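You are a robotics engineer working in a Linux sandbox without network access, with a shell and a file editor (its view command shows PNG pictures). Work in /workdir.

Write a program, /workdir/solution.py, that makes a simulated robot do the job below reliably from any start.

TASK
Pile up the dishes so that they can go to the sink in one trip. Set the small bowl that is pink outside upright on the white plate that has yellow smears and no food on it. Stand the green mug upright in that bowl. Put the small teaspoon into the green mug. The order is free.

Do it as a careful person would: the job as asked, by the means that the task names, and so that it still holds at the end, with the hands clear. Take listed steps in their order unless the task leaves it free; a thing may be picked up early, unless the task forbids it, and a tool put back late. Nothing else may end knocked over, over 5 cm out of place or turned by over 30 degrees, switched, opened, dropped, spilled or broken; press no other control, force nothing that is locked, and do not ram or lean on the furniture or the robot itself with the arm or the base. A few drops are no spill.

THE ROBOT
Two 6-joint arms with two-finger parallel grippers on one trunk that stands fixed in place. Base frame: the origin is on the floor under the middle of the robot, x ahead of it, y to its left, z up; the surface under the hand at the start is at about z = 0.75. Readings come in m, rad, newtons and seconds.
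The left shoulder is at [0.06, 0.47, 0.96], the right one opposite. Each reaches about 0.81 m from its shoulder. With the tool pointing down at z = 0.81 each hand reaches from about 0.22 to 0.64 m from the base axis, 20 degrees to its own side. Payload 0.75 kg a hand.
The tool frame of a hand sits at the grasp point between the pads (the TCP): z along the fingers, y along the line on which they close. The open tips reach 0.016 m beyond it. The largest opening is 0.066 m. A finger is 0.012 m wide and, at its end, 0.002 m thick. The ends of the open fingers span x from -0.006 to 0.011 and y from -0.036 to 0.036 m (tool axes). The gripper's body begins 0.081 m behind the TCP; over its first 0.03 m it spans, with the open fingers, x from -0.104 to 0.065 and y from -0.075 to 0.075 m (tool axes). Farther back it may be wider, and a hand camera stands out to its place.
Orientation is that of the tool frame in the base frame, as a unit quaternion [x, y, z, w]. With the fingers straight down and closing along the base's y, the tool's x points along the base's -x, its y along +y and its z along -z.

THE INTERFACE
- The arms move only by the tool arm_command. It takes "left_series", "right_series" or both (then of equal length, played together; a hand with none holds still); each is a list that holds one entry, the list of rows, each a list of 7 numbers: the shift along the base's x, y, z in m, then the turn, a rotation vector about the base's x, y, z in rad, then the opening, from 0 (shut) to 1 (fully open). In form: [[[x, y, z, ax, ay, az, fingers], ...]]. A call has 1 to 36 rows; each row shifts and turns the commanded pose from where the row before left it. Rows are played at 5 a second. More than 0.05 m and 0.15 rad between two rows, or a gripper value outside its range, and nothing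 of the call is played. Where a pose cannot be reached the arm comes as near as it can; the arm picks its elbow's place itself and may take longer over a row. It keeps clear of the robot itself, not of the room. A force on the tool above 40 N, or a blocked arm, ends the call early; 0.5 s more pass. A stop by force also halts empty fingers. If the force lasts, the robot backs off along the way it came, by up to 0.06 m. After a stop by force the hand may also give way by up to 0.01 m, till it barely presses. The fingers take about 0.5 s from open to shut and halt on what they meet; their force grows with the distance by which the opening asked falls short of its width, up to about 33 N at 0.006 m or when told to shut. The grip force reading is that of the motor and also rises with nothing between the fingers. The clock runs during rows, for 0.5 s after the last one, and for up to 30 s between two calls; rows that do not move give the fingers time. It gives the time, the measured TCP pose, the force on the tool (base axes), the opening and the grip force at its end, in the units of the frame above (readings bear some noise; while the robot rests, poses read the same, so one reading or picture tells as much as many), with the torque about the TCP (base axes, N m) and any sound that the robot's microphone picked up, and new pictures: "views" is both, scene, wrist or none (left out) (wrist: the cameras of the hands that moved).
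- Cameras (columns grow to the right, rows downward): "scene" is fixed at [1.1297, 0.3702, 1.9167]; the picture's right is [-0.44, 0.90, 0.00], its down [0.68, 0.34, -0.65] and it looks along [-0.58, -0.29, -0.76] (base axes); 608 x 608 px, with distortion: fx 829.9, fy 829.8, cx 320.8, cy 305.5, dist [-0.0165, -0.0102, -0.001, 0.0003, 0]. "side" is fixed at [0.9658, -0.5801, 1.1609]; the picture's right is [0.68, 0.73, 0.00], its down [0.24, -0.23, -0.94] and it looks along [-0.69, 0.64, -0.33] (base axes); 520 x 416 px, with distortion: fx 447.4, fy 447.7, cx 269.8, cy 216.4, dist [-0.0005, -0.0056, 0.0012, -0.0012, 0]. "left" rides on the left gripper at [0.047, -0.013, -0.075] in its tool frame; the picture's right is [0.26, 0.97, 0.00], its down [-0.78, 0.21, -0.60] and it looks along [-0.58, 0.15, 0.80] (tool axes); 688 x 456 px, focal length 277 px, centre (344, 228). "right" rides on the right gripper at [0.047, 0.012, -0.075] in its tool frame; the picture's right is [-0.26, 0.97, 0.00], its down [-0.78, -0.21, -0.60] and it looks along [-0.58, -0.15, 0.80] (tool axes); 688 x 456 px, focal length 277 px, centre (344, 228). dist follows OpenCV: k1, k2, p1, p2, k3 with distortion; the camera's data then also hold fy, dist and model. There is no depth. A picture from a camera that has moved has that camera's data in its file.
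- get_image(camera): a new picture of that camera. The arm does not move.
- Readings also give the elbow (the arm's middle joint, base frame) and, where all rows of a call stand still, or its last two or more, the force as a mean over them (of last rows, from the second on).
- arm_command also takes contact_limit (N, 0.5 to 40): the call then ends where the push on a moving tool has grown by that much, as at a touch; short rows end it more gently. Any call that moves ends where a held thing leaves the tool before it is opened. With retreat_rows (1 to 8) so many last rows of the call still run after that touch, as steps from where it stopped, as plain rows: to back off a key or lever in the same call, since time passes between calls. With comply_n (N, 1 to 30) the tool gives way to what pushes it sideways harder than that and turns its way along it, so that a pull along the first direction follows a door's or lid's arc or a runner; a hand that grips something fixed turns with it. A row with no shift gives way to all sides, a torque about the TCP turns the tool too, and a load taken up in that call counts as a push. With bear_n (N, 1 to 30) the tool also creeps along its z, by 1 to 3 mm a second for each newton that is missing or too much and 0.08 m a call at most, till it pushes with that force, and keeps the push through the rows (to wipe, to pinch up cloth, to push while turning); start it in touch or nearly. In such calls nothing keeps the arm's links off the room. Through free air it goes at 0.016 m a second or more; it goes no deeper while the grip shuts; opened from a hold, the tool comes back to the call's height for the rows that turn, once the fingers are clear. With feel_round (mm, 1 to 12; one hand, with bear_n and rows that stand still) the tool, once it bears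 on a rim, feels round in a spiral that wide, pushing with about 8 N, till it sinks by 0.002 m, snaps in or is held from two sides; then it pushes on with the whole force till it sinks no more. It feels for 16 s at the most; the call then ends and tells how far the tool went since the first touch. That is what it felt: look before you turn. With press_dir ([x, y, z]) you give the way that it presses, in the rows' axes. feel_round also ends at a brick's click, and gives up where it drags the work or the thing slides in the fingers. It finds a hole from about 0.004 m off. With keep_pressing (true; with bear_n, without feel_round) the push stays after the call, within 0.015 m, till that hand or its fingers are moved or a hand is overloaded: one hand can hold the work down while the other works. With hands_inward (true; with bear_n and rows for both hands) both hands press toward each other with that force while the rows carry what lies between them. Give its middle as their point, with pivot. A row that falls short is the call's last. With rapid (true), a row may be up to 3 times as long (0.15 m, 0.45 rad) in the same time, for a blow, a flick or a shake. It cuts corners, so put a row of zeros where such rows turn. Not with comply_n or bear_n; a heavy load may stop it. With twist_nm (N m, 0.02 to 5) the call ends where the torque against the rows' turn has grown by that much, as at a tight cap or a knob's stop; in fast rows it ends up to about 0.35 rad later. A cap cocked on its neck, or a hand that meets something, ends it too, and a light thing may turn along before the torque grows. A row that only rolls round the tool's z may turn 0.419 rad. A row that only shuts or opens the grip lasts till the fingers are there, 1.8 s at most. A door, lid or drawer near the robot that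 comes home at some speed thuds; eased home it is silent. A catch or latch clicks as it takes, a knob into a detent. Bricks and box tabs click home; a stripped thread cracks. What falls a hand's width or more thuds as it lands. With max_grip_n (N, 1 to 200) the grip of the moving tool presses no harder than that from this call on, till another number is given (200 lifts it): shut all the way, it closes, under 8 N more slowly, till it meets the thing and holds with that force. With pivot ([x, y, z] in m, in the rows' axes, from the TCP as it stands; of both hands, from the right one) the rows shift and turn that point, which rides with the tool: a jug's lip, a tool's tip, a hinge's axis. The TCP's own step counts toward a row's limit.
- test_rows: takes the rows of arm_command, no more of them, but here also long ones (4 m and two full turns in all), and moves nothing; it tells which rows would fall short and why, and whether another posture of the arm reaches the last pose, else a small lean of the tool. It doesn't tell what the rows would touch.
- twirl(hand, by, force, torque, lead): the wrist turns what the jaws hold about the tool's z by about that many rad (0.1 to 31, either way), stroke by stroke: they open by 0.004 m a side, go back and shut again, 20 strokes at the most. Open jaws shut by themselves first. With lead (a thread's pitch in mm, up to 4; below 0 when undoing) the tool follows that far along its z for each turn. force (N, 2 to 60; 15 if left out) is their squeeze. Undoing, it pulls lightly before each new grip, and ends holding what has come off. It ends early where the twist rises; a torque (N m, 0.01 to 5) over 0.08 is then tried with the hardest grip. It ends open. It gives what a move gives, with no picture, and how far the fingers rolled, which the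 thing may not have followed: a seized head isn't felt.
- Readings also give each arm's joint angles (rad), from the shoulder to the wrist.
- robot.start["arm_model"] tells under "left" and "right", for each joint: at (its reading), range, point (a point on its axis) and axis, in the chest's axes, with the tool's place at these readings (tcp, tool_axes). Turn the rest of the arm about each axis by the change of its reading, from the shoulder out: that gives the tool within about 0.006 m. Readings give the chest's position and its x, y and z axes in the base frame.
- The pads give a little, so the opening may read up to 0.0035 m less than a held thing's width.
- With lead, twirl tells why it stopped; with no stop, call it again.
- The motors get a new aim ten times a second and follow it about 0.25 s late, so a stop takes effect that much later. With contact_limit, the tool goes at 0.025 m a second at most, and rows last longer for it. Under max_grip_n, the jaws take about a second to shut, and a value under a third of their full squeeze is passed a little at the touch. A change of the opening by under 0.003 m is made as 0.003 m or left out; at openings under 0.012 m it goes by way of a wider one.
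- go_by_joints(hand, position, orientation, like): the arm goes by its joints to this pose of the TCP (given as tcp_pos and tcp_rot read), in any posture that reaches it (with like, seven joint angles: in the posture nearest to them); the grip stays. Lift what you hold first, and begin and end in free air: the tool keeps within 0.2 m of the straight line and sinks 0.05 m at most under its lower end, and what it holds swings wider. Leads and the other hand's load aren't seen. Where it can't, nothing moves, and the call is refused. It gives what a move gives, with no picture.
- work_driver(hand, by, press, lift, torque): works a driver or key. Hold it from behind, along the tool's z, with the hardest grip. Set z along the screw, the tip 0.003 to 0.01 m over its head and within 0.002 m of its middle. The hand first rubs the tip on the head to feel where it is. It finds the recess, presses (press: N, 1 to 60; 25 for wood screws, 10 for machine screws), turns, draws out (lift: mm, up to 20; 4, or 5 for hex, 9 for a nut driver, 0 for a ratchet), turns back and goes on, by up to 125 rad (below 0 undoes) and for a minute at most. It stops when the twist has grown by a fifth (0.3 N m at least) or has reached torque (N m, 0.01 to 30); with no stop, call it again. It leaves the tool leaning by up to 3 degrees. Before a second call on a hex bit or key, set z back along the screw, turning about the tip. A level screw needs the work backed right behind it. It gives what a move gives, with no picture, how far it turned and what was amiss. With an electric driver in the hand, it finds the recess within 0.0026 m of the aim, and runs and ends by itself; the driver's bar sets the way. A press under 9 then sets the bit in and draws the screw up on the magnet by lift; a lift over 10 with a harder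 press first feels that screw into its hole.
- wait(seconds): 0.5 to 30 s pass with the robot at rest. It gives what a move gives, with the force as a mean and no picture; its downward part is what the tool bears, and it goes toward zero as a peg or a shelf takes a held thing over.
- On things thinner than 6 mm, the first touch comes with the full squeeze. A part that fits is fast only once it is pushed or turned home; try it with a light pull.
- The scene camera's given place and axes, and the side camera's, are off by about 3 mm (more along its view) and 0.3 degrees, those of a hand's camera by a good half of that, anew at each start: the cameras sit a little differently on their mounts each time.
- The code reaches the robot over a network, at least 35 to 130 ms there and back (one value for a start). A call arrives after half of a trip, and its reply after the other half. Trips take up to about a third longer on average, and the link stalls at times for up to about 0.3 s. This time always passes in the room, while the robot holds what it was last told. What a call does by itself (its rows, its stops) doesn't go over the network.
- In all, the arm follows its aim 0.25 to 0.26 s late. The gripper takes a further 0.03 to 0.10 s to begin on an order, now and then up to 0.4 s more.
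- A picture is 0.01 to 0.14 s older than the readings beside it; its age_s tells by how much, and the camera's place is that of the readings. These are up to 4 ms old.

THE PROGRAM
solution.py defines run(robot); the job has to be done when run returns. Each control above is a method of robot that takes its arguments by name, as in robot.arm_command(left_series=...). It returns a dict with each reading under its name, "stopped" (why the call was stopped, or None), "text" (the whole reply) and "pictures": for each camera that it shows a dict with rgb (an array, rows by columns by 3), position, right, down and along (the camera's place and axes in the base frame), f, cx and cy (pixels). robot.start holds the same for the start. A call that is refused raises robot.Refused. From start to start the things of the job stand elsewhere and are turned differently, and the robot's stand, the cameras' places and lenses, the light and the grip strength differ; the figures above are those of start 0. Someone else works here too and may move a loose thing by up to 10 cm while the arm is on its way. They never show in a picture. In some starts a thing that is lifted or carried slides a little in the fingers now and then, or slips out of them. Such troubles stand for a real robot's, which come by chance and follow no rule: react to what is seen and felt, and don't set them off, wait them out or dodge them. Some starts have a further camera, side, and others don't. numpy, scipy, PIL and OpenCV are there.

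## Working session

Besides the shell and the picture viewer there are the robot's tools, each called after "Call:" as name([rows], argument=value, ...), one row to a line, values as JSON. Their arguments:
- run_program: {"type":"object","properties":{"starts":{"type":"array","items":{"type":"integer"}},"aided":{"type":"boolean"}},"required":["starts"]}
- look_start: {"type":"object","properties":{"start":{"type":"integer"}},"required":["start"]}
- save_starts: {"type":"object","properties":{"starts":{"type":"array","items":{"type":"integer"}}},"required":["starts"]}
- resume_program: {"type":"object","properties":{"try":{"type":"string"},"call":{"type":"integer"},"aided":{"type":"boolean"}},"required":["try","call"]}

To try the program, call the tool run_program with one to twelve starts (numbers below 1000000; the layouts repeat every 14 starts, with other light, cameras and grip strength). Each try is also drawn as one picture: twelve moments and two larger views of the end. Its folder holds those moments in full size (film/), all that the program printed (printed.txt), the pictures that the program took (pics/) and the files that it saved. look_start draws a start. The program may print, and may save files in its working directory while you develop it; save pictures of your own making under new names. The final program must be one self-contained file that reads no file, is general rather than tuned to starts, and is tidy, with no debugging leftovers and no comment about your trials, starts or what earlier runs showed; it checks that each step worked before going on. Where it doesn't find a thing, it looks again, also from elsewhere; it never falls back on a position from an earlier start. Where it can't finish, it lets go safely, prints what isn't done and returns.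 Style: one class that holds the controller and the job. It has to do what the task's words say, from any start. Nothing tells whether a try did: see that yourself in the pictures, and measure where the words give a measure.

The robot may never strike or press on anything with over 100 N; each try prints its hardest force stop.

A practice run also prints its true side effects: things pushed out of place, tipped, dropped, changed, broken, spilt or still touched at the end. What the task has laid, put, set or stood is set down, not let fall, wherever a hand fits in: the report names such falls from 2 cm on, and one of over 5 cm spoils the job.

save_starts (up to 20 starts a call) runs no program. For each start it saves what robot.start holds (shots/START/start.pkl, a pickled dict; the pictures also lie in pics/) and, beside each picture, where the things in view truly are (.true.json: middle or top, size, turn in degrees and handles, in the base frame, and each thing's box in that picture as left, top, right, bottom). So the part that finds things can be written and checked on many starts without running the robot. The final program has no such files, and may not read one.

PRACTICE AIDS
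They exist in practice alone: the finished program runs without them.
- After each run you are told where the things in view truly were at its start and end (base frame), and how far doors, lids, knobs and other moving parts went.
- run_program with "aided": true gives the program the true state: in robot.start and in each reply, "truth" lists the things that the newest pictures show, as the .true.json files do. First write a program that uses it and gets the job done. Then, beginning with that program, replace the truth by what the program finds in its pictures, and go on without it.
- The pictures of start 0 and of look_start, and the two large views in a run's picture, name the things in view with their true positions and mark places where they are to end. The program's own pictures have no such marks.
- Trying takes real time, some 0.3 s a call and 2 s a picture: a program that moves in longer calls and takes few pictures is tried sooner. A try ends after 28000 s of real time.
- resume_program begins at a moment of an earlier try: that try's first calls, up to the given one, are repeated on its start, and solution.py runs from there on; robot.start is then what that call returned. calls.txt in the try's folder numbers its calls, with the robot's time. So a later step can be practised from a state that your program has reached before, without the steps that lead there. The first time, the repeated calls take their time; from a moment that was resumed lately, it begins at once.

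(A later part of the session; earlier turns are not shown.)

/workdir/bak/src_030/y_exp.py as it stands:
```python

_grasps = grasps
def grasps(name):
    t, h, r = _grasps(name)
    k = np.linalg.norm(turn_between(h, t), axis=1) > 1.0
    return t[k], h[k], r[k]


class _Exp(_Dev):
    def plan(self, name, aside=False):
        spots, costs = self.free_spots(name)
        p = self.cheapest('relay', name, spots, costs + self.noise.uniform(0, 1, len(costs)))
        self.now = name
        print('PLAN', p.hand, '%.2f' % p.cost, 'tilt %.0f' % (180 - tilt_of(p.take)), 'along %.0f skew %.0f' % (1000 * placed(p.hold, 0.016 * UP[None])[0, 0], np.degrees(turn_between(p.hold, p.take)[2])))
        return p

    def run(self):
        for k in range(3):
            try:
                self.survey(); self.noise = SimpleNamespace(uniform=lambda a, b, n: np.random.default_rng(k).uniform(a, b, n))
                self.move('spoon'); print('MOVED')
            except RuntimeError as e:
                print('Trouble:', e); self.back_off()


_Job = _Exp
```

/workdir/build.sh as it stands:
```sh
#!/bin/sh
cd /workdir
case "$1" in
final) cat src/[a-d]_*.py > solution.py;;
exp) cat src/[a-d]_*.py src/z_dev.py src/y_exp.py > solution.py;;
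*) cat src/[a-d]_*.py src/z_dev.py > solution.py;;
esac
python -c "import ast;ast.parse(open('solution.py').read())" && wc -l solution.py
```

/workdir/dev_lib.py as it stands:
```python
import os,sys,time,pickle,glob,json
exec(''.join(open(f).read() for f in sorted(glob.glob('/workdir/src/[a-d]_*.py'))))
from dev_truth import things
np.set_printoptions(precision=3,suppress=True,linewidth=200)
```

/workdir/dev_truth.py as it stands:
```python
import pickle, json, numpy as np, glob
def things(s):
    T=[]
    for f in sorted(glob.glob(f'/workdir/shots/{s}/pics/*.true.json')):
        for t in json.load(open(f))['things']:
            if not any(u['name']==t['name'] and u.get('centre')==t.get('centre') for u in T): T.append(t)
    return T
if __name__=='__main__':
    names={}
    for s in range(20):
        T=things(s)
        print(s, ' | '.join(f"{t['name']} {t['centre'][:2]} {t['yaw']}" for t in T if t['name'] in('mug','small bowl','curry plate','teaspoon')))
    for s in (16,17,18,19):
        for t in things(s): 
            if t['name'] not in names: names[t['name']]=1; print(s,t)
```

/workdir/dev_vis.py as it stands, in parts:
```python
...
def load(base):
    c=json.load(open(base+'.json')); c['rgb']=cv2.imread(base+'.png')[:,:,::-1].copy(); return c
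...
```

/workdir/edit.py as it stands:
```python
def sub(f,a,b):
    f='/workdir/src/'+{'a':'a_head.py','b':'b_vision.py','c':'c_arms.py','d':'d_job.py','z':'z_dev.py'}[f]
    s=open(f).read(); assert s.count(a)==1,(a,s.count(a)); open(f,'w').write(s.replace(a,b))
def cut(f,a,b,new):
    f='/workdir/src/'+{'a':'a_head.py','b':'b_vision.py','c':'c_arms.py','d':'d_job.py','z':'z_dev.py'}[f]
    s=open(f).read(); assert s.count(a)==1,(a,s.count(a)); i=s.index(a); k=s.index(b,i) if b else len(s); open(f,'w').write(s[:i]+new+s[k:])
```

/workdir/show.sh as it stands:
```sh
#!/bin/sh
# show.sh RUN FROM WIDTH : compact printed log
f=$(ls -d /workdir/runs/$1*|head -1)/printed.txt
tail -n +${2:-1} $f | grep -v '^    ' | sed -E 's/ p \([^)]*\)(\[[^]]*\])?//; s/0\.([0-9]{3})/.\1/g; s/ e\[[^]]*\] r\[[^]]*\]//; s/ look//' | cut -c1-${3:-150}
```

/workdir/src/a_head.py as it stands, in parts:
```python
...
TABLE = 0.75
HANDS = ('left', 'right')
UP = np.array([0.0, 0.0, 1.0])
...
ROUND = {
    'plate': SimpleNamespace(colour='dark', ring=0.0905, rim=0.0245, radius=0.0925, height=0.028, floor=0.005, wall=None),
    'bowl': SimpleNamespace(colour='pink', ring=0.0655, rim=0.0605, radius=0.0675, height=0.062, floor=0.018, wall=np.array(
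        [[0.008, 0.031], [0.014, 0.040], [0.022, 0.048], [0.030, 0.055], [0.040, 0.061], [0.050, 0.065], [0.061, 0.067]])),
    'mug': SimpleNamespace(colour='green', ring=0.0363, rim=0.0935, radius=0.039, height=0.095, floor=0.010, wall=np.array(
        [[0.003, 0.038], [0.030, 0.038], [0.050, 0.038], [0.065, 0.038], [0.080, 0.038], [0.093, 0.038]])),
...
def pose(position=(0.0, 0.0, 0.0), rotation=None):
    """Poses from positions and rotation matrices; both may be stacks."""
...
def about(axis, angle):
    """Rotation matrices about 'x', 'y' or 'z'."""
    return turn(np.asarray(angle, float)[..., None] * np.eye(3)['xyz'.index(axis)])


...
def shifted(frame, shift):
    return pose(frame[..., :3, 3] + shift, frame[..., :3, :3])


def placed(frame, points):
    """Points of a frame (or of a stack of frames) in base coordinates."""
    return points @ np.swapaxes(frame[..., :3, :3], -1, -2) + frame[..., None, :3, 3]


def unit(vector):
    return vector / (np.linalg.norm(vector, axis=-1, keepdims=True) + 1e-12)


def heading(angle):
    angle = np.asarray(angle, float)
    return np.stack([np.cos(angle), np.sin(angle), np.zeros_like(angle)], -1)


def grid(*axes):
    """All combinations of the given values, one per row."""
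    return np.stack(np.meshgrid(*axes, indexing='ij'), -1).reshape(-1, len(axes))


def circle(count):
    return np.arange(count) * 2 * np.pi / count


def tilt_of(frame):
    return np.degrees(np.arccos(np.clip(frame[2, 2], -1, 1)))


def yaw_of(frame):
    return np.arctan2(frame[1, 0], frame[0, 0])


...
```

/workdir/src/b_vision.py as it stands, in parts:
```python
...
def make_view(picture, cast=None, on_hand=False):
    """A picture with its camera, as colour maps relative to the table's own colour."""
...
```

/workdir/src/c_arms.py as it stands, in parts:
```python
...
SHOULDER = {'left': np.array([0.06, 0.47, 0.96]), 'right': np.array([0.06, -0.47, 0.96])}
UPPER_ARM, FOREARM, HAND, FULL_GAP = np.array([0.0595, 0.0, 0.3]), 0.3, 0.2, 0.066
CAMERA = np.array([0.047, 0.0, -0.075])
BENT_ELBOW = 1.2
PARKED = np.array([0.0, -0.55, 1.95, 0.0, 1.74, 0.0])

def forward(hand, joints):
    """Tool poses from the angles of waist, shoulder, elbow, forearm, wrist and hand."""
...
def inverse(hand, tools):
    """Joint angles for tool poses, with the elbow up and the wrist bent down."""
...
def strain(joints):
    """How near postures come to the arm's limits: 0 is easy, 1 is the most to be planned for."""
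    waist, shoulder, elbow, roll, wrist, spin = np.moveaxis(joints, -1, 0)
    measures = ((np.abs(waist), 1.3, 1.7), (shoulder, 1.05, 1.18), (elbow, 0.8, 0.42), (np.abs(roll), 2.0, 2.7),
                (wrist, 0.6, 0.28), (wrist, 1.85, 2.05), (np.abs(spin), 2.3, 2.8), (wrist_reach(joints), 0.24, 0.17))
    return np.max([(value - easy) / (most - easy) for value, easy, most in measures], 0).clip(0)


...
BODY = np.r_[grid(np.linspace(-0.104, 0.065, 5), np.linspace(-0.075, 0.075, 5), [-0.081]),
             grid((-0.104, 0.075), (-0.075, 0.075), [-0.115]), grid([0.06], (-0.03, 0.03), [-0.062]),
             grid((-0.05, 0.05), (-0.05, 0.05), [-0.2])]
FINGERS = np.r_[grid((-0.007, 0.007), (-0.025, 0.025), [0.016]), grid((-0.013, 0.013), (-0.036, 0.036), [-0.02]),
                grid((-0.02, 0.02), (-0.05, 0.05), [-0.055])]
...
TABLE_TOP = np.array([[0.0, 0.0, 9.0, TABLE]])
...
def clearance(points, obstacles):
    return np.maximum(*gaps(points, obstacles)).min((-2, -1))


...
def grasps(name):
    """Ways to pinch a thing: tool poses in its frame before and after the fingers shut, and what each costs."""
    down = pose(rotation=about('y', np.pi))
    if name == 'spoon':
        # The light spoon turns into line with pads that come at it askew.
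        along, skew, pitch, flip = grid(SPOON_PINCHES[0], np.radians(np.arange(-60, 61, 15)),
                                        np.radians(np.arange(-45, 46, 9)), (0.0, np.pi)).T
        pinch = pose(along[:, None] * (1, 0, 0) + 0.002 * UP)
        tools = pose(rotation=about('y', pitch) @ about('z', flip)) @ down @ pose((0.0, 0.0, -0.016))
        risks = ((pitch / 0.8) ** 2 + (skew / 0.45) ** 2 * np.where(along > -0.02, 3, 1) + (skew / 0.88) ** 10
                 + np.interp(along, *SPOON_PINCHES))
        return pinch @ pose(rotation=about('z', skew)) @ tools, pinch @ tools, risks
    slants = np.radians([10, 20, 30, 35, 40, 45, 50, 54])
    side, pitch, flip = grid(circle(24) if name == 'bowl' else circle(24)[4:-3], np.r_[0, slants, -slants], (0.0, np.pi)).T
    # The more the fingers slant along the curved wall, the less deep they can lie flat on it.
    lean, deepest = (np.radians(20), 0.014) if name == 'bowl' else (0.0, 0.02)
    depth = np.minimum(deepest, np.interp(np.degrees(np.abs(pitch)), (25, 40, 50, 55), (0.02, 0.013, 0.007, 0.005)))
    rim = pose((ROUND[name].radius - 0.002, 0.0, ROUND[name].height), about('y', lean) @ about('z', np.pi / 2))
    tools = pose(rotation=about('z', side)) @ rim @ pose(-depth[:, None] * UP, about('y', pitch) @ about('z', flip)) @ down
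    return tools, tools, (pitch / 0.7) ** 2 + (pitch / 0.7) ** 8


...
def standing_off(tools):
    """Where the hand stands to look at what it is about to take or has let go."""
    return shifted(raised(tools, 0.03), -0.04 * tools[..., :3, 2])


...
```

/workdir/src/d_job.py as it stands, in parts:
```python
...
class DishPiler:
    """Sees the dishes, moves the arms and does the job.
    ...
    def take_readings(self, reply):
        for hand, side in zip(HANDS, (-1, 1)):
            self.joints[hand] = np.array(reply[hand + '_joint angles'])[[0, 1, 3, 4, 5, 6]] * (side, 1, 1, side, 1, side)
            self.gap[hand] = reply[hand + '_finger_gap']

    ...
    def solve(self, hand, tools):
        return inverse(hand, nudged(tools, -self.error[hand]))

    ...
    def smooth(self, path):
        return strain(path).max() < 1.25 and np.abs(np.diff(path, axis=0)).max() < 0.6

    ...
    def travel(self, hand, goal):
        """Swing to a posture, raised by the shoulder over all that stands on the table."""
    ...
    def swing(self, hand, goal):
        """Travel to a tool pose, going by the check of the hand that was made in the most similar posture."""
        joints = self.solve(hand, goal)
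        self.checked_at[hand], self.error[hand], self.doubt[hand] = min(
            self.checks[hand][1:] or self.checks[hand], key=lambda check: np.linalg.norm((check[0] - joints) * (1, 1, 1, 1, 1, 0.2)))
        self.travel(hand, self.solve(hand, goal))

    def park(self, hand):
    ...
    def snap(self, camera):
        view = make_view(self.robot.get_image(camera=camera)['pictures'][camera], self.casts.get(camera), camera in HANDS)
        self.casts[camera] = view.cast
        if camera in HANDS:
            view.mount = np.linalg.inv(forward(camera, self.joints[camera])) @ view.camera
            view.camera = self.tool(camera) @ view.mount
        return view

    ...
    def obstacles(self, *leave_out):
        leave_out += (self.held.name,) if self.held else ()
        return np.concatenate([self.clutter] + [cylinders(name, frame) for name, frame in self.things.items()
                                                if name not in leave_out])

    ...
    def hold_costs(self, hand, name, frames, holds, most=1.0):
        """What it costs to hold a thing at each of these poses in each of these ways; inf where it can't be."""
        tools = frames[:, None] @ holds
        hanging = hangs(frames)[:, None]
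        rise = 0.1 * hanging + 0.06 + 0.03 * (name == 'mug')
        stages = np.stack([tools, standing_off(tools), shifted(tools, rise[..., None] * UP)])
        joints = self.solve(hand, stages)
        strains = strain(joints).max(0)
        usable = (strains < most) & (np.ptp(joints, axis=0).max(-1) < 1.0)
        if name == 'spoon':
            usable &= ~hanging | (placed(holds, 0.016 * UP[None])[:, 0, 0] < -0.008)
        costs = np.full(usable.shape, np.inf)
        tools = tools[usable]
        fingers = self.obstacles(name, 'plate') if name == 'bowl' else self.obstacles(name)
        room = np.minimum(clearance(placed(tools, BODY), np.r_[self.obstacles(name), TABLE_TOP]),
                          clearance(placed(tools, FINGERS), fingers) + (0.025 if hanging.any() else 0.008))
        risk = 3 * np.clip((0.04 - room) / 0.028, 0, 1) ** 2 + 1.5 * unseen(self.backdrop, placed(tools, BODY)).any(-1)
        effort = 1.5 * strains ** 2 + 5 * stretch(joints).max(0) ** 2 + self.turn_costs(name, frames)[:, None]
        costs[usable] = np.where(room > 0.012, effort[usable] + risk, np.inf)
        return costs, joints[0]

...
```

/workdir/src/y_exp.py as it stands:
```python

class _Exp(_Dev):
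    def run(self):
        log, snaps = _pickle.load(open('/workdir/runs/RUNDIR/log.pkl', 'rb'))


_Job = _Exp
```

```bash
cd /workdir && cat dev_plan4.py | head -30; cat > dev_n2.py <<'E'
from dev_lib import *
def takes_for(sl):
    slants=np.radians(sl)
    side, pitch, flip = grid(circle(24)[4:-3], np.r_[0, slants, -slants], (0.0, np.pi)).T
    depth = np.interp(np.degrees(np.abs(pitch)), (25, 40, 50, 55), (0.02, 0.013, 0.007, 0.005))
    down = pose(rotation=about('y', np.pi))
    rim = pose((ROUND['mug'].radius - 0.002, 0.0, ROUND['mug'].height), about('z', np.pi / 2))
    return pose(rotation=about('z', side)) @ rim @ pose(-depth[:, None] * UP, about('y', pitch) @ about('z', flip)) @ down,pitch
for sl,rise in (([45,50,54],0.09),([45,50,54],0.055),([45,50,54,58],0.055),([45,50,54,58,62],0.055)):
    tk,p=takes_for(sl); print(sl,rise)
    for D in (0.73,0.745,0.76,0.77,0.78):
        row=[]
        for yaw in circle(8):
            fr=pose(SHOULDER['right']*(1,1,0)+D*heading(0.6)+0.756*UP,about('z',yaw+0.6))
            tools=fr@tk; st=np.stack([tools,standing_off(tools),shifted(tools,rise*UP)]); j=inverse('right',st)
            s=strain(j).max(0); b=s.argmin(); row.append('%.2f(%d e%.2f)'%(s[b],abs(np.degrees(p[b])),j[:,b,2].min()))
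        print(D,' '.join(row))
E
python dev_n2.py; python dev_f4.py 030_start127 36 53
```

```text
from dev_lib import *
from multiprocessing import Pool
class R: pass
def one(s):
    rng=np.random.default_rng(s)
    r=R(); r.start=pickle.load(open(f'shots/{s}/start.pkl','rb'))
    r.get_image=lambda camera: r.start
    j=DishPiler(r); j.park=lambda h:None; j.survey(); out='%2d'%s
    for n in ('bowl','mug'):
        for k in range(3):
            p=j.plan(n); j.things[n]=p.goal
            if (p.way=='direct'): break
    s0=j.things['spoon']
    for k in range(10):
        while True:
            f=pose(s0[:3,3]+heading(rng.uniform(0,7))*rng.uniform(0.0,0.1),about('z',rng.uniform(0,7)))
            if clearance(placed(f,SPOON*(1,0,0))-UP,j.obstacles('spoon'))>0.01: break
        j.things['spoon']=f
        try:
            p=j.plan('spoon'); out+=' %4.1f%s'%(p.cost,{'direct':' ','relay':'R','rake':'K'}[p.way])
            if p.way=='rake' or p.cost>12: out+='(%.2f %.2f %.0f)'%(*f[:2,3],np.degrees(yaw_of(f)))
        except RuntimeError: out+=' NONE(%.2f %.2f %.0f | %.2f %.2f)'%(*f[:2,3],np.degrees(yaw_of(f)),*j.things['plate'][:2,3])
    return out
if __name__=='__main__':
    with Pool(2) as p: print('\n'.join(p.map(one,map(int,sys.argv[1:]))))
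[45, 50, 54] 0.09
0.73 0.08(54 e0.77) 0.08(54 e0.77) 0.08(54 e0.77) 0.08(54 e0.77) 0.08(54 e0.77) 0.08(54 e0.77) 0.08(54 e0.77) 0.08(54 e0.77)
0.745 0.63(54 e0.56) 0.63(54 e0.56) 0.63(54 e0.56) 0.63(54 e0.56) 0.63(54 e0.56) 0.63(54 e0.56) 0.63(54 e0.56) 0.63(54 e0.56)
0.76 0.96(54 e0.44) 0.96(54 e0.44) 0.96(54 e0.44) 0.96(54 e0.44) 0.96(54 e0.44) 0.96(54 e0.44) 0.96(54 e0.44) 0.96(54 e0.44)
0.77 1.32(0 e0.31) 1.32(0 e0.31) 1.32(0 e0.31) 1.32(0 e0.31) 1.34(0 e0.31) 1.32(0 e0.31) 1.32(0 e0.31) 1.32(0 e0.31)
0.78 1.33(0 e0.31) 1.33(0 e0.31) 1.33(0 e0.31) 1.33(0 e0.31) 1.35(0 e0.31) 1.33(0 e0.31) 1.33(0 e0.31) 1.33(0 e0.31)
[45, 50, 54] 0.055
0.73 0.00(54 e0.82) 0.00(54 e0.82) 0.00(54 e0.82) 0.00(54 e0.82) 0.00(54 e0.82) 0.00(54 e0.82) 0.00(54 e0.82) 0.00(54 e0.82)
0.745 0.46(50 e0.63) 0.46(50 e0.63) 0.46(50 e0.63) 0.46(50 e0.63) 0.46(50 e0.63) 0.46(50 e0.63) 0.46(50 e0.63) 0.46(50 e0.63)
0.76 0.96(54 e0.54) 0.96(54 e0.54) 0.96(54 e0.54) 0.96(54 e0.54) 0.96(54 e0.54) 0.96(54 e0.54) 0.96(54 e0.54) 0.96(54 e0.54)
0.77 1.32(0 e0.31) 1.32(0 e0.31) 1.32(0 e0.31) 1.32(0 e0.31) 1.34(0 e0.31) 1.32(0 e0.31) 1.32(0 e0.31) 1.32(0 e0.31)
0.78 1.33(0 e0.31) 1.33(0 e0.31) 1.33(0 e0.31) 1.33(0 e0.31) 1.35(0 e0.31) 1.33(0 e0.31) 1.33(0 e0.31) 1.33(0 e0.31)
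[45, 50, 54, 58] 0.055
0.73 0.00(54 e0.82) 0.00(54 e0.82) 0.00(54 e0.82) 0.00(54 e0.82) 0.00(54 e0.82) 0.00(54 e0.82) 0.00(54 e0.82) 0.00(54 e0.82)
0.745 0.46(50 e0.63) 0.46(50 e0.63) 0.46(50 e0.63) 0.46(50 e0.63) 0.46(50 e0.63) 0.46(50 e0.63) 0.46(50 e0.63) 0.46(50 e0.63)
0.76 0.80(58 e0.68) 0.80(58 e0.68) 0.80(58 e0.68) 0.80(58 e0.68) 0.80(58 e0.68) 0.80(58 e0.68) 0.80(58 e0.68) 0.80(58 e0.68)
0.77 1.28(58 e0.51) 1.28(58 e0.51) 1.28(58 e0.51) 1.28(58 e0.51) 1.28(58 e0.51) 1.28(58 e0.51) 1.28(58 e0.51) 1.28(58 e0.51)
0.78 1.33(0 e0.31) 1.33(0 e0.31) 1.33(0 e0.31) 1.33(0 e0.31) 1.35(0 e0.31) 1.33(0 e0.31) 1.33(0 e0.31) 1.33(0 e0.31)
[45, 50, 54, 58, 62] 0.055
0.73 0.00(54 e0.82) 0.00(54 e0.82) 0.00(54 e0.82) 0.00(54 e0.82) 0.00(54 e0.82) 0.00(54 e0.82) 0.00(54 e0.82) 0.00(54 e0.82)
0.745 0.40(62 e0.81) 0.40(62 e0.81) 0.40(62 e0.81) 0.40(62 e0.81) 0.40(62 e0.81) 0.40(62 e0.81) 0.40(62 e0.81) 0.40(62 e0.81)
0.76 0.80(58 e0.68) 0.80(58 e0.68) 0.80(58 e0.68) 0.80(58 e0.68) 0.80(58 e0.68) 0.80(58 e0.68) 0.80(58 e0.68) 0.80(58 e0.68)
0.77 1.03(62 e0.64) 1.03(62 e0.64) 1.03(62 e0.64) 1.03(62 e0.64) 1.03(62 e0.64) 1.03(62 e0.64) 1.03(62 e0.64) 1.03(62 e0.64)
0.78 1.33(0 e0.31) 1.33(0 e0.31) 1.33(0 e0.31) 1.33(0 e0.31) 1.35(0 e0.31) 1.33(0 e0.31) 1.33(0 e0.31) 1.33(0 e0.31)
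36 r 19 dq [ 1175 -1208  -372] el 0.74 z 1.051 |F| 30 tau [-3.1  0.9] beyond [  4  -8 -15] 
37 r 18 dq [ 438 -454 -145] el 0.29 z 0.961 |F| 17 tau [-2.6 -1.1] beyond [ -3   0 -16] 
40 r 34 dq [ 73 -99  51] el 0.19 z 0.945 |F| 7 tau [4.3 2.1] beyond [-90 104 -52] 
41 r 33 dq [  84 -166  153] el 0.02 z 0.942 |F| 4 tau [-2.2 -1.1] beyond [-291  596 -404] 
44 r 27 dq [1 2 2] el 0.02 z 0.939 |F| 5 tau [-1.7 -0.8] beyond [-291  581 -400] 
45 r 27 dq [ 23   1 -12] el 0.02 z 0.926 |F| 7 tau [-3.  -1.4] beyond [-339  733 -550] 
46 r 26 dq [2 2 8] el 0.03 z 0.922 |F| 9 tau [-1.9 -0.7] beyond [-319  811 -656] 
47 r 25 dq [2 0 2] el 0.03 z 0.920 |F| 8 tau [-1.9 -0.7] beyond [-334  996 -873] 
48 r 25 dq [  0   0 -40] el 0.03 z 0.919 |F| 7 tau [-1.7 -0.7] beyond [-286 1077 -857] 
49 r 25 dq [ 7 16 -7] el 0.04 z 0.908 |F| 24 tau [2.7 0.8] beyond [0 0 0] stopped in row 25
50 r 2 dq [-6 -5  2] el 0.04 z 0.914 |F| 18 tau [0.4 0.6] beyond [ 4  9 -4] 
51 r 5 dq [ 4  0 -2] el 0.04 z 0.912 |F| 10 tau [1.2 0.3] beyond [ 2  8 -3] 
52 r 26 dq [-173  146   56] el 0.18 z 0.966 |F| 7 tau [4.5 2.2] beyond [-202  157   85] 
53 r 25 dq [-349 -152  778] el 0.03 z 1.163 |F| 15 tau [-0.6  0.1] beyond [0 0 0] stopped in row 25
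```

```bash
cd /workdir && python - <<'E'
from edit import *
sub('c','''slants = np.radians([10, 20, 30, 35, 40, 45, 50, 54])''','''slants = np.radians([10, 20, 30, 35, 40, 45, 50, 54, 58, 62])''')
sub('d','''        rise = 0.1 * hanging + 0.06 + 0.03 * (name == 'mug')
''','''        rise = 0.055 + 0.1 * hanging + 0.035 * (name == 'mug') * (frames[:, 2:3, 3] > TABLE + 0.015)
''')
sub('d','''        self.travel(hand, self.solve(hand, goal))
''','''        joints = self.solve(hand, goal)
        if strain(joints) > MOST_STRAIN:
            raise RuntimeError(f'the {hand} arm does not reach that far')
        self.travel(hand, joints)
''')
sub('d','''strain(path).max() < 1.25 and''','''strain(path).max() < MOST_STRAIN and''')
sub('c','''BENT_ELBOW = 1.2
''','''BENT_ELBOW, MOST_STRAIN = 1.2, 1.25
''')
E
./build.sh; sed -n 53,56p runs/031_start127/calls.txt
```

```text
1685 solution.py
53 84.2 s arm_command
54 89.8 s arm_command
55 89.9 s get_image
56 90.9 s get_image
```

Call:
resume_program(try="031_start127", call=54, aided=true)

```text
start 127: the program ran to its end; ended at 224 s after 66 calls; force stops 0; side effects: none; picture: runs/032_start127/film.png
truly, at the start (base frame, m): small bowl middle [0.316, 0.138, 0.781], turned -136.0 degrees; curry plate middle [0.348, -0.159, 0.764], turned -64.0 degrees; mug middle [0.606, -0.073, 0.797], turned -130.0 degrees; teaspoon middle [0.613, -0.237, 0.757], turned -27.0 degrees; tumbler middle [0.53, 0.295, 0.796], turned -90.0 degrees; toothpick holder middle [0.279, -0.361, 0.764], turned -46.0 degrees; holder cap middle [0.255, -0.384, 0.764], turned -49.0 degrees; mug middle [0.665, 0.275, 0.797], turned 110.0 degrees
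truly, at the end (base frame, m): small bowl middle [0.354, -0.159, 0.786], turned 171.0 degrees; curry plate middle [0.348, -0.163, 0.764], turned -63.0 degrees; mug middle [0.701, -0.076, 0.797], turned -127.0 degrees; teaspoon middle [0.613, -0.237, 0.757], turned -27.0 degrees; jug lid middle [0.482, -0.602, 0.97], turned 28.0 degrees; holder cap middle [0.255, -0.384, 0.764], turned -49.0 degrees; toothpick holder middle [0.279, -0.361, 0.764], turned -46.0 degrees; water jug middle [0.46, -0.614, 0.859], turned 28.0 degrees; yoghurt plate middle [0.296, -0.705, 0.764], turned -15.0 degrees; jug lid middle [0.551, -0.77, 0.997], turned 2.0 degrees
                                                                                                                                                                                                                                                                                                                                                                                                                                                                                                                                                                                                                                                                                                                                                                                                                                                                                                                                                                                                                                                                                                                                                                                                                                                                                                                                                                                                                                                                                                                                                                                                                                                                                                                                                                                                          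                                                                                                                                                                                                                                                                                                                                                                                                                                                                                                                                                                                                                                                                                                                  
TILTS {'b': 0, 'p': 0, 'm': 0, 's': 0}
END calls 66 clock 224.2 cpu 11
```

```bash
cd /workdir && ./show.sh 032_start127 1 140 | head -5; cat > dev_n3.py <<'E'
from dev_lib import *
log,snaps=pickle.load(open('runs/032_start127/log.pkl','rb'))
st=[s for s in snaps if s[0]=='survey'][-1][4]
j=DishPiler.__new__(DishPiler); vars(j).update(st)
import PIL.Image
pic=sorted(glob.glob('runs/032_start127/pics/*scene.png'))[-1]
p=json.load(open(pic.replace('.png','.json'))); p=[r for r in log if r[1]=='get_image'][-1][3]['pictures']['scene']; p['rgb']=np.array(PIL.Image.open(pic))[...,:3]
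j.backdrop=make_view(p)
print(j.error,j.clutter,np.degrees(yaw_of(j.things['mug'])),j.things['mug'][:3,3])
tk,hold,risk=grasps('mug')
for h in HANDS:
    tools=j.things['mug']@tk; st=np.stack([tools,standing_off(tools),shifted(tools,0.055*UP)]); q=j.solve(h,st); s=strain(q).max(0)
    for b in np.argsort(s)[:4]: print(h,s[b],q[:,b,[1,2,4]].ravel(),180-tilt_of(tools[b]),clearance(placed(tools[b],BODY),np.r_[j.obstacles('mug'),TABLE_TOP]),clearance(placed(tools[b],FINGERS),j.obstacles('mug')))
E
python dev_n3.py
```

```text
1 90s SURVEY m (.704 -.059 .750 t0)[14 32 0 T0] b (.342 -.164 .750 t0)[-12 -5 -5 T0] s (.607 -.234 .750 t0)[-6 3 0 T0]
4 94s r S:bm W:b g.0648 
7 100s r S:bm W:bm g.0648 
11 110s l S:bm W:b g.0660 
14 114s l S:bm W: g.0660 Traceback (most recent call last):
  File "/workdir/dev_n3.py", line 7, in <module>
    p=json.load(open(pic.replace('.png','.json'))); p=[r for r in log if r[1]=='get_image'][-1][3]['pictures']['scene']; p['rgb']=np.array(PIL.Image.open(pic))[...,:3]
                                                      ~~~~~~~~~~~~~~~~~~~~~~~~~~~~~~~~~~~~~~~~~~~~~~~~~~~~~~~~^^^^^^^^^
KeyError: 'scene'
```

```bash
cd /workdir && cat > mkexp.py <<'E'
"""mkexp.py RUN CALL : y_exp.py that restores the job's state as of the last snapshot at or before CALL"""
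from dev_lib import *
import base64,zlib
log,snaps=pickle.load(open(glob.glob(f'runs/{sys.argv[1]}*')[0]+'/log.pkl','rb')); c=int(sys.argv[2])
sn=[s for s in snaps if s[0] in('survey','look','sight') and s[2]<=c][-1]
st=dict(sn[3] if sn[2]==c else sn[4])
for k in('joints','gap','now'): st.pop(k,None)
body=sys.argv[3] if len(sys.argv)>3 else 'super().run()'
open('src/y_exp.py','w').write(f'''
import base64 as _b, zlib as _z
class _Exp(_Dev):
    def run(self):
        vars(self).update(_pickle.loads(_z.decompress(_b.b64decode({base64.b64encode(zlib.compress(pickle.dumps(st)))!r}))))
        {body}


_Job = _Exp
''')
print(sn[0],sn[2])
E
python mkexp.py 031_start127 54 && ./build.sh exp
```

```text
survey 54
1694 solution.py
```

Call:
resume_program(try="031_start127", call=54, aided=true)

```text
start 127: the program ran to its end; ended at 478 s after 236 calls; force stops 7, the hardest at 40 N; side effects: shelf mug tipped; shelf mug was dropped, not set down; mug was let fall 8 cm into its place; picture: runs/033_start127/film.png
truly, at the start (base frame, m): small bowl middle [0.316, 0.138, 0.781], turned -136.0 degrees; curry plate middle [0.348, -0.159, 0.764], turned -64.0 degrees; mug middle [0.606, -0.073, 0.797], turned -130.0 degrees; teaspoon middle [0.613, -0.237, 0.757], turned -27.0 degrees; tumbler middle [0.53, 0.295, 0.796], turned -90.0 degrees; toothpick holder middle [0.279, -0.361, 0.764], turned -46.0 degrees; holder cap middle [0.255, -0.384, 0.764], turned -49.0 degrees; mug middle [0.665, 0.275, 0.797], turned 110.0 degrees
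truly, at the end (base frame, m): small bowl middle [0.354, -0.159, 0.786], turned 171.0 degrees; curry plate middle [0.348, -0.163, 0.764], turned -63.0 degrees; mug middle [0.572, -0.074, 0.781], turned -98.0 degrees; teaspoon middle [0.613, -0.237, 0.757], turned -27.0 degrees; jug lid middle [0.482, -0.602, 0.97], turned 28.0 degrees; holder cap middle [0.255, -0.384, 0.764], turned -49.0 degrees; water jug middle [0.46, -0.614, 0.859], turned 28.0 degrees; toothpick holder middle [0.279, -0.361, 0.764], turned -46.0 degrees; yoghurt plate middle [0.296, -0.705, 0.764], turned -15.0 degrees; jug lid middle [0.551, -0.77, 0.997], turned 2.0 degrees
                                                                                                                                                                                                                                                                                                                                                                                                                                                                                                                                                                                                                                                                                                                                                                                                                                                                                                                                                                                                                                                                                                                                                                                                                                                                                                                                                                                                                                                                                                                                                                                                                                                                                                                                                                                                           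                                                                                                                                                                                                                                                                                                                                                                                                                                                                                                                                                                                                                                                                                                               
TILTS {'b': 0, 'p': 0, 'm': 89, 's': 0}
END calls 236 clock 478.2 cpu 33
```

```bash
cd /workdir && ./show.sh 033_start127 1 130 | head -60; python dev_f4.py 033_start127 1 50
```

```text
1 90s SURVEY m (.705 -.059 .750 t0)[-9 2 0 T0] b (.344 -.158 .755 t0)[-10 1 -0 T0] s (.607 -.233 .750 t0)[-6 4 0 T0]
UNDONE ['mug', 'spoon']
PLAN mug right 23.80 relay elbow 0.61 tilt 58 58 
4 97s r S:bmp W:m g.0420 m (.705 -.059 .750 t0)[-8 2 0 T0]
7 101s r S:bmp W:m g.0420 m (.705 -.059 .750 t0)[-8 2 0 T0]
11 106s r S:bmp W:m g.0420 m (.705 -.059 .750 t0)[-8 2 0 T0]
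13 STOPPED stopped in row 20 (right hand): the force on the tool passed its limit
14 STOPPED stopped in row 14 (right hand): the force on the tool passed its limit
15 STOPPED stopped in row 20 (right hand): the force on the tool passed its limit
16 STOPPED stopped in row 29 (right hand): the force on the tool passed its limit
17 STOPPED stopped in row 31 (right hand): the force on the tool passed its limit
18 STOPPED stopped in row 32 (right hand): the force on the tool passed its limit
18 SLIDE mug [-8. -4. 18.] g.0055 T8 z.907
Trouble: the right arm is held up
20 STOPPED stopped in row 13 (right hand): the force on the tool passed its limit
21 STOPPED stopped in row 24 (right hand): the arm was blocked; the commanded pos
21 SLIDE mug [15. -1.  8.] g.0055 T10 z.871
25 162s SURVEY m (.561 -.091 .750 t0)[-13 9 17 T89] b (.344 -.158 .755 t0)[-10 1 -0 T0]
UNDONE ['mug', 'spoon']
PLAN mug right 1.67 direct elbow 1.07 tilt 30 30 
28 169s r S:bmp W:bp g.0422 m (.561 -.091 .750 t0)[-14 9 17 T89]
31 171s r S:bmp W:bp g.0422 m (.561 -.090 .750 t0)[-14 9 17 T89]
38 178s r S:bmp W:bp g.0408 m (.561 -.090 .750 t0)[-13 9 16 T89]
Trouble: the fingers did not shut on the mug as they should
45 192s SURVEY m (.547 -.081 .750 t0)[-6 5 17 T89] b (.344 -.158 .755 t0)[-10 1 -0 T0]
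UNDONE ['mug', 'spoon']
PLAN mug right 1.68 direct elbow 1.05 tilt 30 30 
48 198s r S:bmp W: g.0422 m (.546 -.081 .750 t0)[-6 6 17 T89]
51 200s r S:bmp W: g.0422 m (.546 -.081 .750 t0)[-6 5 17 T89]
55 204s r S:bmp W: g.0422 m (.546 -.080 .750 t0)[-6 6 17 T89]
Trouble: the fingers did not shut on the mug as they should
61 217s SURVEY m (.546 -.081 .750 t0)[-6 6 17 T89] b (.344 -.158 .755 t0)[-10 1 -0 T0]
UNDONE ['mug', 'spoon']
PLAN mug right 1.68 direct elbow 1.10 tilt 30 30 
64 223s r S:bmp W: g.0420 m (.546 -.081 .750 t0)[-6 6 17 T89]
67 225s r S:bmp W: g.0420 m (.546 -.081 .750 t0)[-6 6 17 T89]
71 229s r S:bmp W: g.0420 m (.546 -.080 .750 t0)[-6 6 17 T89]
Trouble: the fingers did not shut on the mug as they should
77 242s SURVEY m (.546 -.081 .750 t0)[-6 5 17 T89] b (.344 -.158 .755 t0)[-10 1 -0 T0]
UNDONE ['mug', 'spoon']
PLAN mug right 1.68 direct elbow 1.10 tilt 30 30 
80 248s r S:bmp W: g.0420 m (.546 -.081 .750 t0)[-6 6 17 T89]
83 250s r S:bmp W: g.0420 m (.546 -.081 .750 t0)[-6 6 17 T89]
88 255s r S:bmp W: g.0420 m (.546 -.080 .750 t0)[-6 6 17 T89]
Trouble: the fingers did not shut on the mug as they should
94 268s SURVEY m (.568 -.085 .750 t0)[-13 9 17 T89] b (.344 -.158 .755 t0)[-10 1 -0 T0]
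UNDONE ['mug', 'spoon']
PLAN mug right 1.70 direct elbow 1.05 tilt 30 30 
97 274s r S:bmp W: g.0418 m (.569 -.085 .750 t0)[-13 9 17 T89]
100 276s r S:bmp W: g.0418 m (.568 -.085 .750 t0)[-13 9 17 T89]
104 280s r S:bmp W:m g.0418 m (.569 -.085 .750 t0)[-13 10 17 T89]
110 287s r S:bmp W: g.0415 m (.569 -.084 .750 t0)[-13 10 17 T89]
Trouble: the fingers did not shut on the mug as they should
116 301s SURVEY m (.546 -.081 .750 t0)[-6 5 17 T89] b (.344 -.158 .755 t0)[-10 1 -0 T0]
UNDONE ['mug', 'spoon']
PLAN mug right 1.69 direct elbow 1.11 tilt 30 30 
119 306s r S:bmp W: g.0420 m (.546 -.080 .750 t0)[-6 6 17 T89]
122 308s r S:bmp W: g.0420 m (.546 -.080 .750 t0)[-6 6 17 T89]
130 316s r S:bmp W: g.0420 m (.546 -.080 .750 t0)[-6 6 17 T89]
Trouble: the fingers did not shut on the mug as they should
2 r 26 dq [0 0 0] el 0.94 z 0.913 |F| 19 tau [-3.3  0.4] beyond [ 12 -49  10] 
5 r 13 dq [ 201 -335   75] el 0.61 z 0.898 |F| 34 tau [-3.3  0.4] beyond [  33 -101   45] 
8 r 4 dq [ 14   0 -19] el 0.61 z 0.892 |F| 5 tau [-2.4 -1.4] beyond [ 21 -57  20] 
9 r 13 dq [ 42  56 -86] el 0.67 z 0.853 |F| 13 tau [-4.5 -1.5] beyond [ 29 -70  28] 
12 r 5 dq [ 5 -7  0] el 0.66 z 0.853 |F| 10 tau [-3.1 -2.1] beyond [ 27 -68  32] 
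13 r 34 dq [-18 -42 108] el 0.62 z 0.862 |F| 4 tau [0.9 0.7] beyond [0 0 0] stopped in row 20
14 r 28 dq [ -7 -49  77] el 0.57 z 0.875 |F| 34 tau [-0.5  1.7] beyond [0 0 0] stopped in row 14
15 r 27 dq [ -7 -61  96] el 0.51 z 0.893 |F| 23 tau [2.9 0.4] beyond [0 0 0] stopped in row 20
16 r 29 dq [ -38 -148  182] el 0.36 z 0.957 |F| 27 tau [-0.7  0.3] beyond [0 0 0] stopped in row 29
17 r 36 dq [ -9 -60  96] el 0.30 z 0.976 |F| 11 tau [0.2 0.3] beyond [0 0 0] stopped in row 31
18 r 32 dq [ 25 -64  97] el 0.23 z 0.972 |F| 1 tau [0.3 0.2] beyond [0 0 0] stopped in row 32
19 r 2 dq [0 0 0] el 0.23 z 0.972 |F| 2 tau [0.4 0.2] beyond [0 0 0] 
20 r 26 dq [-21  77 -10] el 0.31 z 0.956 |F| 10 tau [-0.2  0.1] beyond [0 0 0] stopped in row 13
21 r 35 dq [ 19 -47  80] el 0.26 z 0.952 |F| 6 tau [-0.2 -0. ] beyond [0 0 0] stopped in row 24
22 r 5 dq [-9 15 -2] el 0.28 z 0.952 |F| 17 tau [-2.4 -1. ] beyond [ 2  0 -4] 
23 r 22 dq [-378  348  151] el 0.63 z 1.046 |F| 35 tau [ 3.7 -0.4] beyond [-38  34 -11] 
24 r 21 dq [-1269  1270   481] el 1.90 z 1.114 |F| 13 tau [ 2.  -1.8] beyond [-13  59 -28] 
26 r 21 dq [1310 -895 -513] el 1.00 z 0.914 |F| 23 tau [-2.4  1.5] beyond [ -2  41 -54] 
29 r 5 dq [ 88 -72 -59] el 0.93 z 0.886 |F| 26 tau [-2.4  1.6] beyond [  0  40 -59] 
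32 r 3 dq [  8  11 -26] el 0.94 z 0.879 |F| 7 tau [-2.1 -1.8] beyond [  6  46 -54] 
33 r 8 dq [ 46  36 -74] el 0.98 z 0.844 |F| 12 tau [-6.3 -3.6] beyond [ 26  30 -41] 
34 r 2 dq [ 0 -1  7] el 0.98 z 0.844 |F| 26 tau [-8.2 -1.6] beyond [ 35  34 -44] 
35 r 2 dq [ 0 -2 -1] el 0.97 z 0.844 |F| 19 tau [-10.2  -4.4] beyond [ 48  32 -47] 
36 r 2 dq [ 2  0 -4] el 0.97 z 0.844 |F| 27 tau [-12.4  -4.5] beyond [ 61  30 -43] 
39 r 5 dq [ 10  -5 -10] el 0.97 z 0.838 |F| 18 tau [-9.6 -4.1] beyond [ 50  37 -34] 
40 r 2 dq [0 0 0] el 0.97 z 0.838 |F| 18 tau [-9.2 -3.8] beyond [ 50  37 -34] 
41 r 5 dq [0 1 8] el 0.97 z 0.838 |F| 20 tau [-10.6  -6.1] beyond [ 49  36 -42] 
42 r 8 dq [-33 -12  88] el 0.96 z 0.856 |F| 10 tau [4.1 2.8] beyond [-41  33 -47] 
43 r 5 dq [-25 -47  12] el 0.91 z 0.887 |F| 8 tau [4.  2.3] beyond [-49  47 -54] 
44 r 23 dq [-1391  1009   576] el 1.92 z 1.104 |F| 13 tau [ 2.2 -1.5] beyond [ -9  53 -28] 
46 r 22 dq [1220 -813 -672] el 1.11 z 0.912 |F| 23 tau [-2.5  1.8] beyond [ 17 -14 -15] 
49 r 5 dq [ 82 -62 -35] el 1.04 z 0.886 |F| 25 tau [-2.8  1.7] beyond [ 16 -10 -20] 
```

```bash
cd /workdir && sed -n 64,68p runs/033_start127/calls.txt && cat > src/y_exp.py <<'E'

def run(robot):
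    j = DishPiler(robot); h = 'right'; j.opening[h] = 0.0
    def rep(tag, r):
        j.take_readings(r); print(tag, j.joints[h][[0, 1, 2, 4]], 'z %.3f' % r[h + '_tcp_pos'][2], 'F %.0f' % np.linalg.norm(r[h + '_contact_force']), 'g %.4f' % j.gap[h], (r['stopped'] or '')[:60])
    def go(tag, dqs, **kw):
        q = j.joints[h]; t0 = forward(h, q); aims = [t0]
        for ds, de in dqs:
            t = forward(h, q + (0, ds, de, 0, 0, 0)); aims.append(pose(t[:3, 3] + HAND * (t0[:3, 2] - t[:3, 2]), t0[:3, :3]))
        aims = np.array(aims); rows = np.c_[np.diff(aims[:, :3, 3], axis=0), np.zeros((len(dqs), 4))]
        print(np.round(np.linalg.norm(rows[:, :3], axis=1) * 1000))
        rep(tag, robot.arm_command(**{h + '_series': [rows.tolist()]}, **kw))
    rep('start', robot.start)
    go('brisk', [(-0.075, 0), (-0.19, 0.09), (-0.33, 0.27), (-0.44, 0.47), (-0.48, 0.58)])
    rep('wait', robot.wait(seconds=0.5))
E
./build.sh exp
```

```text
64 106.4 s get_image
65 106.5 s get_image
66 108.7 s arm_command
67 113.2 s arm_command
68 116.5 s arm_command
1700 solution.py
```

Call:
resume_program(try="033_start127", call=66)

```text
start 127: the program ran to its end; ended at 111 s after 2 calls; force stops 1, the hardest at 40 N; side effects: shelf mug is still touched; picture: runs/034_start127/film.png
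truly, at the start (base frame, m): small bowl middle [0.316, 0.138, 0.781], turned -136.0 degrees; curry plate middle [0.348, -0.159, 0.764], turned -64.0 degrees; mug middle [0.606, -0.073, 0.797], turned -130.0 degrees; teaspoon middle [0.613, -0.237, 0.757], turned -27.0 degrees; tumbler middle [0.53, 0.295, 0.796], turned -90.0 degrees; toothpick holder middle [0.279, -0.361, 0.764], turned -46.0 degrees; holder cap middle [0.255, -0.384, 0.764], turned -49.0 degrees; mug middle [0.665, 0.275, 0.797], turned 110.0 degrees
truly, at the end (base frame, m): small bowl middle [0.354, -0.159, 0.786], turned 171.0 degrees; curry plate middle [0.348, -0.163, 0.764], turned -63.0 degrees; mug middle [0.684, -0.078, 0.799], turned -130.0 degrees; teaspoon middle [0.613, -0.237, 0.757], turned -27.0 degrees; salt shaker middle [0.86, 0.05, 0.794], turned -90.0 degrees; bread crumb middle [0.61, 0.15, 0.752], turned -90.0 degrees; bread crumb middle [0.617, 0.161, 0.752], turned 10.0 degrees; tumbler middle [0.835, 0.15, 0.796], turned -90.0 degrees; mug middle [0.665, 0.275, 0.797], turned 110.0 degrees; tumbler middle [0.53, 0.295, 0.796], turned -90.0 degrees; chicken scrap middle [0.63, -0.432, 0.765], turned -117.0 degrees; serving spoon middle [0.717, -0.457, 0.78], turned -125.0 degrees; chicken bone middle [0.645, -0.439, 0.766], turned -142.0 degrees; flatbread piece middle [0.665, -0.442, 0.758]; chicken scrap middle [0.672, -0.445, 0.765], turned -105.0 degrees; bread plate middle [0.675, -0.455, 0.764], turned -80.0 degrees
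start [0.527 1.159 0.658 0.41 ] z 0.853 F 10 g 0.0086 
[44. 42. 34. 25. 18.]
brisk [0.529 1.093 0.728 0.471] z 0.858 F 30 g 0.0067 stopped in row 4 (right hand): the force on the tool passed 
wait [0.529 1.093 0.726 0.471] z 0.858 F 29 g 0.0065
```

```bash
cd /workdir && python - <<'E'
s=open('src/y_exp.py').read()
i=s.index("    go('brisk'")
s=s[:i]+'''    r = robot.start; p = np.array(r[h + '_tcp_pos']); inward = unit((SHOULDER[h] - p) * (1, 1, 0))
    try:
        rep('joints', robot.go_by_joints(hand=h, position=(p + 0.08 * inward + 0.07 * UP).tolist(), orientation=list(r[h + '_tcp_rot'])))
    except robot.Refused as e: print(e)
    if j.joints[h][2] < 0.9:
        go('rapid', [(-0.30, 0.22), (-0.44, 0.47), (-0.44, 0.47)], rapid=True)
    rep('wait', robot.wait(seconds=0.5))
'''
open('src/y_exp.py','w').write(s)
E
./build.sh exp
```

```text
1705 solution.py
```

Call:
resume_program(try="033_start127", call=66)

```text
start 127: the program ran to its end; ended at 111 s after 2 calls; force stops 0; side effects: shelf mug is still touched; picture: runs/035_start127/film.png
truly, at the start (base frame, m): small bowl middle [0.316, 0.138, 0.781], turned -136.0 degrees; curry plate middle [0.348, -0.159, 0.764], turned -64.0 degrees; mug middle [0.606, -0.073, 0.797], turned -130.0 degrees; teaspoon middle [0.613, -0.237, 0.757], turned -27.0 degrees; tumbler middle [0.53, 0.295, 0.796], turned -90.0 degrees; toothpick holder middle [0.279, -0.361, 0.764], turned -46.0 degrees; holder cap middle [0.255, -0.384, 0.764], turned -49.0 degrees; mug middle [0.665, 0.275, 0.797], turned 110.0 degrees
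truly, at the end (base frame, m): small bowl middle [0.354, -0.159, 0.786], turned 171.0 degrees; curry plate middle [0.348, -0.163, 0.764], turned -63.0 degrees; mug middle [0.629, -0.111, 0.82], turned -127.0 degrees; teaspoon middle [0.613, -0.237, 0.757], turned -27.0 degrees; bread crumb middle [0.614, 0.137, 0.752], turned -40.0 degrees; bread crumb middle [0.598, 0.147, 0.752], turned 60.0 degrees; bread crumb middle [0.61, 0.15, 0.752], turned -90.0 degrees; bread crumb middle [0.617, 0.161, 0.752], turned 10.0 degrees; salt shaker middle [0.86, 0.05, 0.794], turned -90.0 degrees; tumbler middle [0.835, 0.15, 0.796], turned -90.0 degrees; mug middle [0.665, 0.275, 0.797], turned 110.0 degrees; chicken scrap middle [0.63, -0.432, 0.765], turned -117.0 degrees; chicken bone middle [0.645, -0.439, 0.766], turned -142.0 degrees; flatbread piece middle [0.665, -0.442, 0.758]; chicken scrap middle [0.672, -0.445, 0.765], turned -105.0 degrees; serving spoon middle [0.717, -0.457, 0.78], turned -125.0 degrees
start [0.527 1.159 0.658 0.41 ] z 0.853 F 10 g 0.0086 
joints [0.518 0.763 1.311 0.311] z 0.880 F 25 g 0.0060 
wait [0.517 0.761 1.314 0.311] z 0.880 F 25 g 0.0060
```

```bash
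cd /workdir && python - <<'E'
s=open('src/y_exp.py').read()
i=s.index("    r = robot.start; p")
s=s[:i]+'''    r = robot.start; p = np.array(r[h + '_tcp_pos']); inward = unit((SHOULDER[h] - p) * (1, 1, 0)); rot = list(r[h + '_tcp_rot'])
    def mug(r):
        T = r.get('truth'); T = T.get('things') if isinstance(T, dict) else T
        print('   t %.1f' % r['clock'], [(np.round(t['centre'], 3).tolist(), t['tilt']) for t in T or [] if t['name'] == 'mug' and t['centre'][1] < 0.2], np.round((np.array(r[h + '_tcp_pos']) - p) @ np.c_[inward, UP] * 1000))
    mug(r)
    for a, b in ((0.005, 0.08), (0.005, 0.09), (0.03, 0.09), (0.06, 0.09), (0.06, 0.04), (0.0, 0.04), (0.0, 0.09), (0.08, 0.09)):
        try:
            r = robot.go_by_joints(hand=h, position=(p + a * inward + b * UP).tolist(), orientation=rot); rep('joints %.3f %.3f' % (a, b), r); mug(r)
        except robot.Refused as e: print(e)
    rep('rows', r := robot.arm_command(right_series=[[[0.0] * 7] * 3])); mug(r)
'''
open('src/y_exp.py','w').write(s)
E
./build.sh exp
```

```text
1708 solution.py
```

Call:
resume_program(try="033_start127", call=66, aided=true)

```text
start 127: the program ran to its end; ended at 119 s after 9 calls; force stops 4, the hardest at 40 N; side effects: shelf mug is still touched; picture: runs/036_start127/film.png
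truly, at the start (base frame, m): small bowl middle [0.316, 0.138, 0.781], turned -136.0 degrees; curry plate middle [0.348, -0.159, 0.764], turned -64.0 degrees; mug middle [0.606, -0.073, 0.797], turned -130.0 degrees; teaspoon middle [0.613, -0.237, 0.757], turned -27.0 degrees; tumbler middle [0.53, 0.295, 0.796], turned -90.0 degrees; toothpick holder middle [0.279, -0.361, 0.764], turned -46.0 degrees; holder cap middle [0.255, -0.384, 0.764], turned -49.0 degrees; mug middle [0.665, 0.275, 0.797], turned 110.0 degrees
truly, at the end (base frame, m): small bowl middle [0.354, -0.159, 0.786], turned 171.0 degrees; curry plate middle [0.348, -0.163, 0.764], turned -63.0 degrees; mug middle [0.692, -0.069, 0.819], turned -129.0 degrees; teaspoon middle [0.613, -0.237, 0.757], turned -27.0 degrees; salt shaker middle [0.86, 0.05, 0.794], turned -90.0 degrees; tumbler middle [0.835, 0.15, 0.796], turned -90.0 degrees; mug middle [0.665, 0.275, 0.797], turned 110.0 degrees; tumbler middle [0.53, 0.295, 0.796], turned -90.0 degrees; serving spoon middle [0.717, -0.457, 0.78], turned -125.0 degrees; chicken scrap middle [0.63, -0.432, 0.765], turned -117.0 degrees; chicken bone middle [0.645, -0.439, 0.766], turned -142.0 degrees; flatbread piece middle [0.665, -0.442, 0.758]; chicken scrap middle [0.672, -0.445, 0.765], turned -105.0 degrees; bread plate middle [0.675, -0.455, 0.764], turned -80.0 degrees; chicken scrap middle [0.651, -0.459, 0.767], turned -70.0 degrees
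start [0.527 1.159 0.658 0.41 ] z 0.853 F 10 g 0.0086 
   t 108.7 [([0.693, -0.077, 0.799], 5)] [0. 0.]
joints 0.005 0.080 [0.525 1.115 0.67  0.506] z 0.860 F 14 g 0.0055 stopped (right hand): the force on the tool passed its limit
   t 109.9 [([0.687, -0.075, 0.799], 4)] [11.  7.]
joints 0.005 0.090 [0.525 1.114 0.66  0.541] z 0.860 F 25 g 0.0055 
   t 110.8 [([0.684, -0.079, 0.799], 2)] [14.  7.]
joints 0.030 0.090 [0.527 1.1   0.679 0.543] z 0.862 F 33 g 0.0055 stopped (right hand): the force on the tool passed its limit
   t 111.7 [([0.682, -0.078, 0.8], 3)] [16.  9.]
joints 0.060 0.090 [0.522 0.906 1.072 0.401] z 0.861 F 25 g 0.0053 stopped (right hand): the force on the tool passed its limit
   t 113.2 [([0.649, -0.095, 0.799], 5)] [56.  8.]
joints 0.060 0.040 [0.524 0.867 1.189 0.314] z 0.860 F 24 g 0.0053 
   t 114.4 [([0.646, -0.097, 0.799], 8)] [63.  7.]
joints 0.000 0.040 [0.524 1.115 0.66  0.475] z 0.870 F 34 g 0.0053 
   t 115.8 [([0.699, -0.069, 0.807], 9)] [ 5. 17.]
joints 0.000 0.090 [0.524 1.11  0.579 0.576] z 0.891 F 17 g 0.0053 
   t 116.7 [([0.697, -0.071, 0.828], 7)] [ 5. 38.]
joints 0.080 0.090 [0.525 1.098 0.62  0.571] z 0.885 F 35 g 0.0053 stopped (right hand): the force on the tool passed its limit
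   t 117.8 [([0.692, -0.069, 0.821], 8)] [ 9. 32.]
rows [0.525 1.103 0.613 0.574] z 0.883 F 35 g 0.0050 
   t 118.9 [([0.692, -0.069, 0.819], 8)] [ 9. 30.]
```

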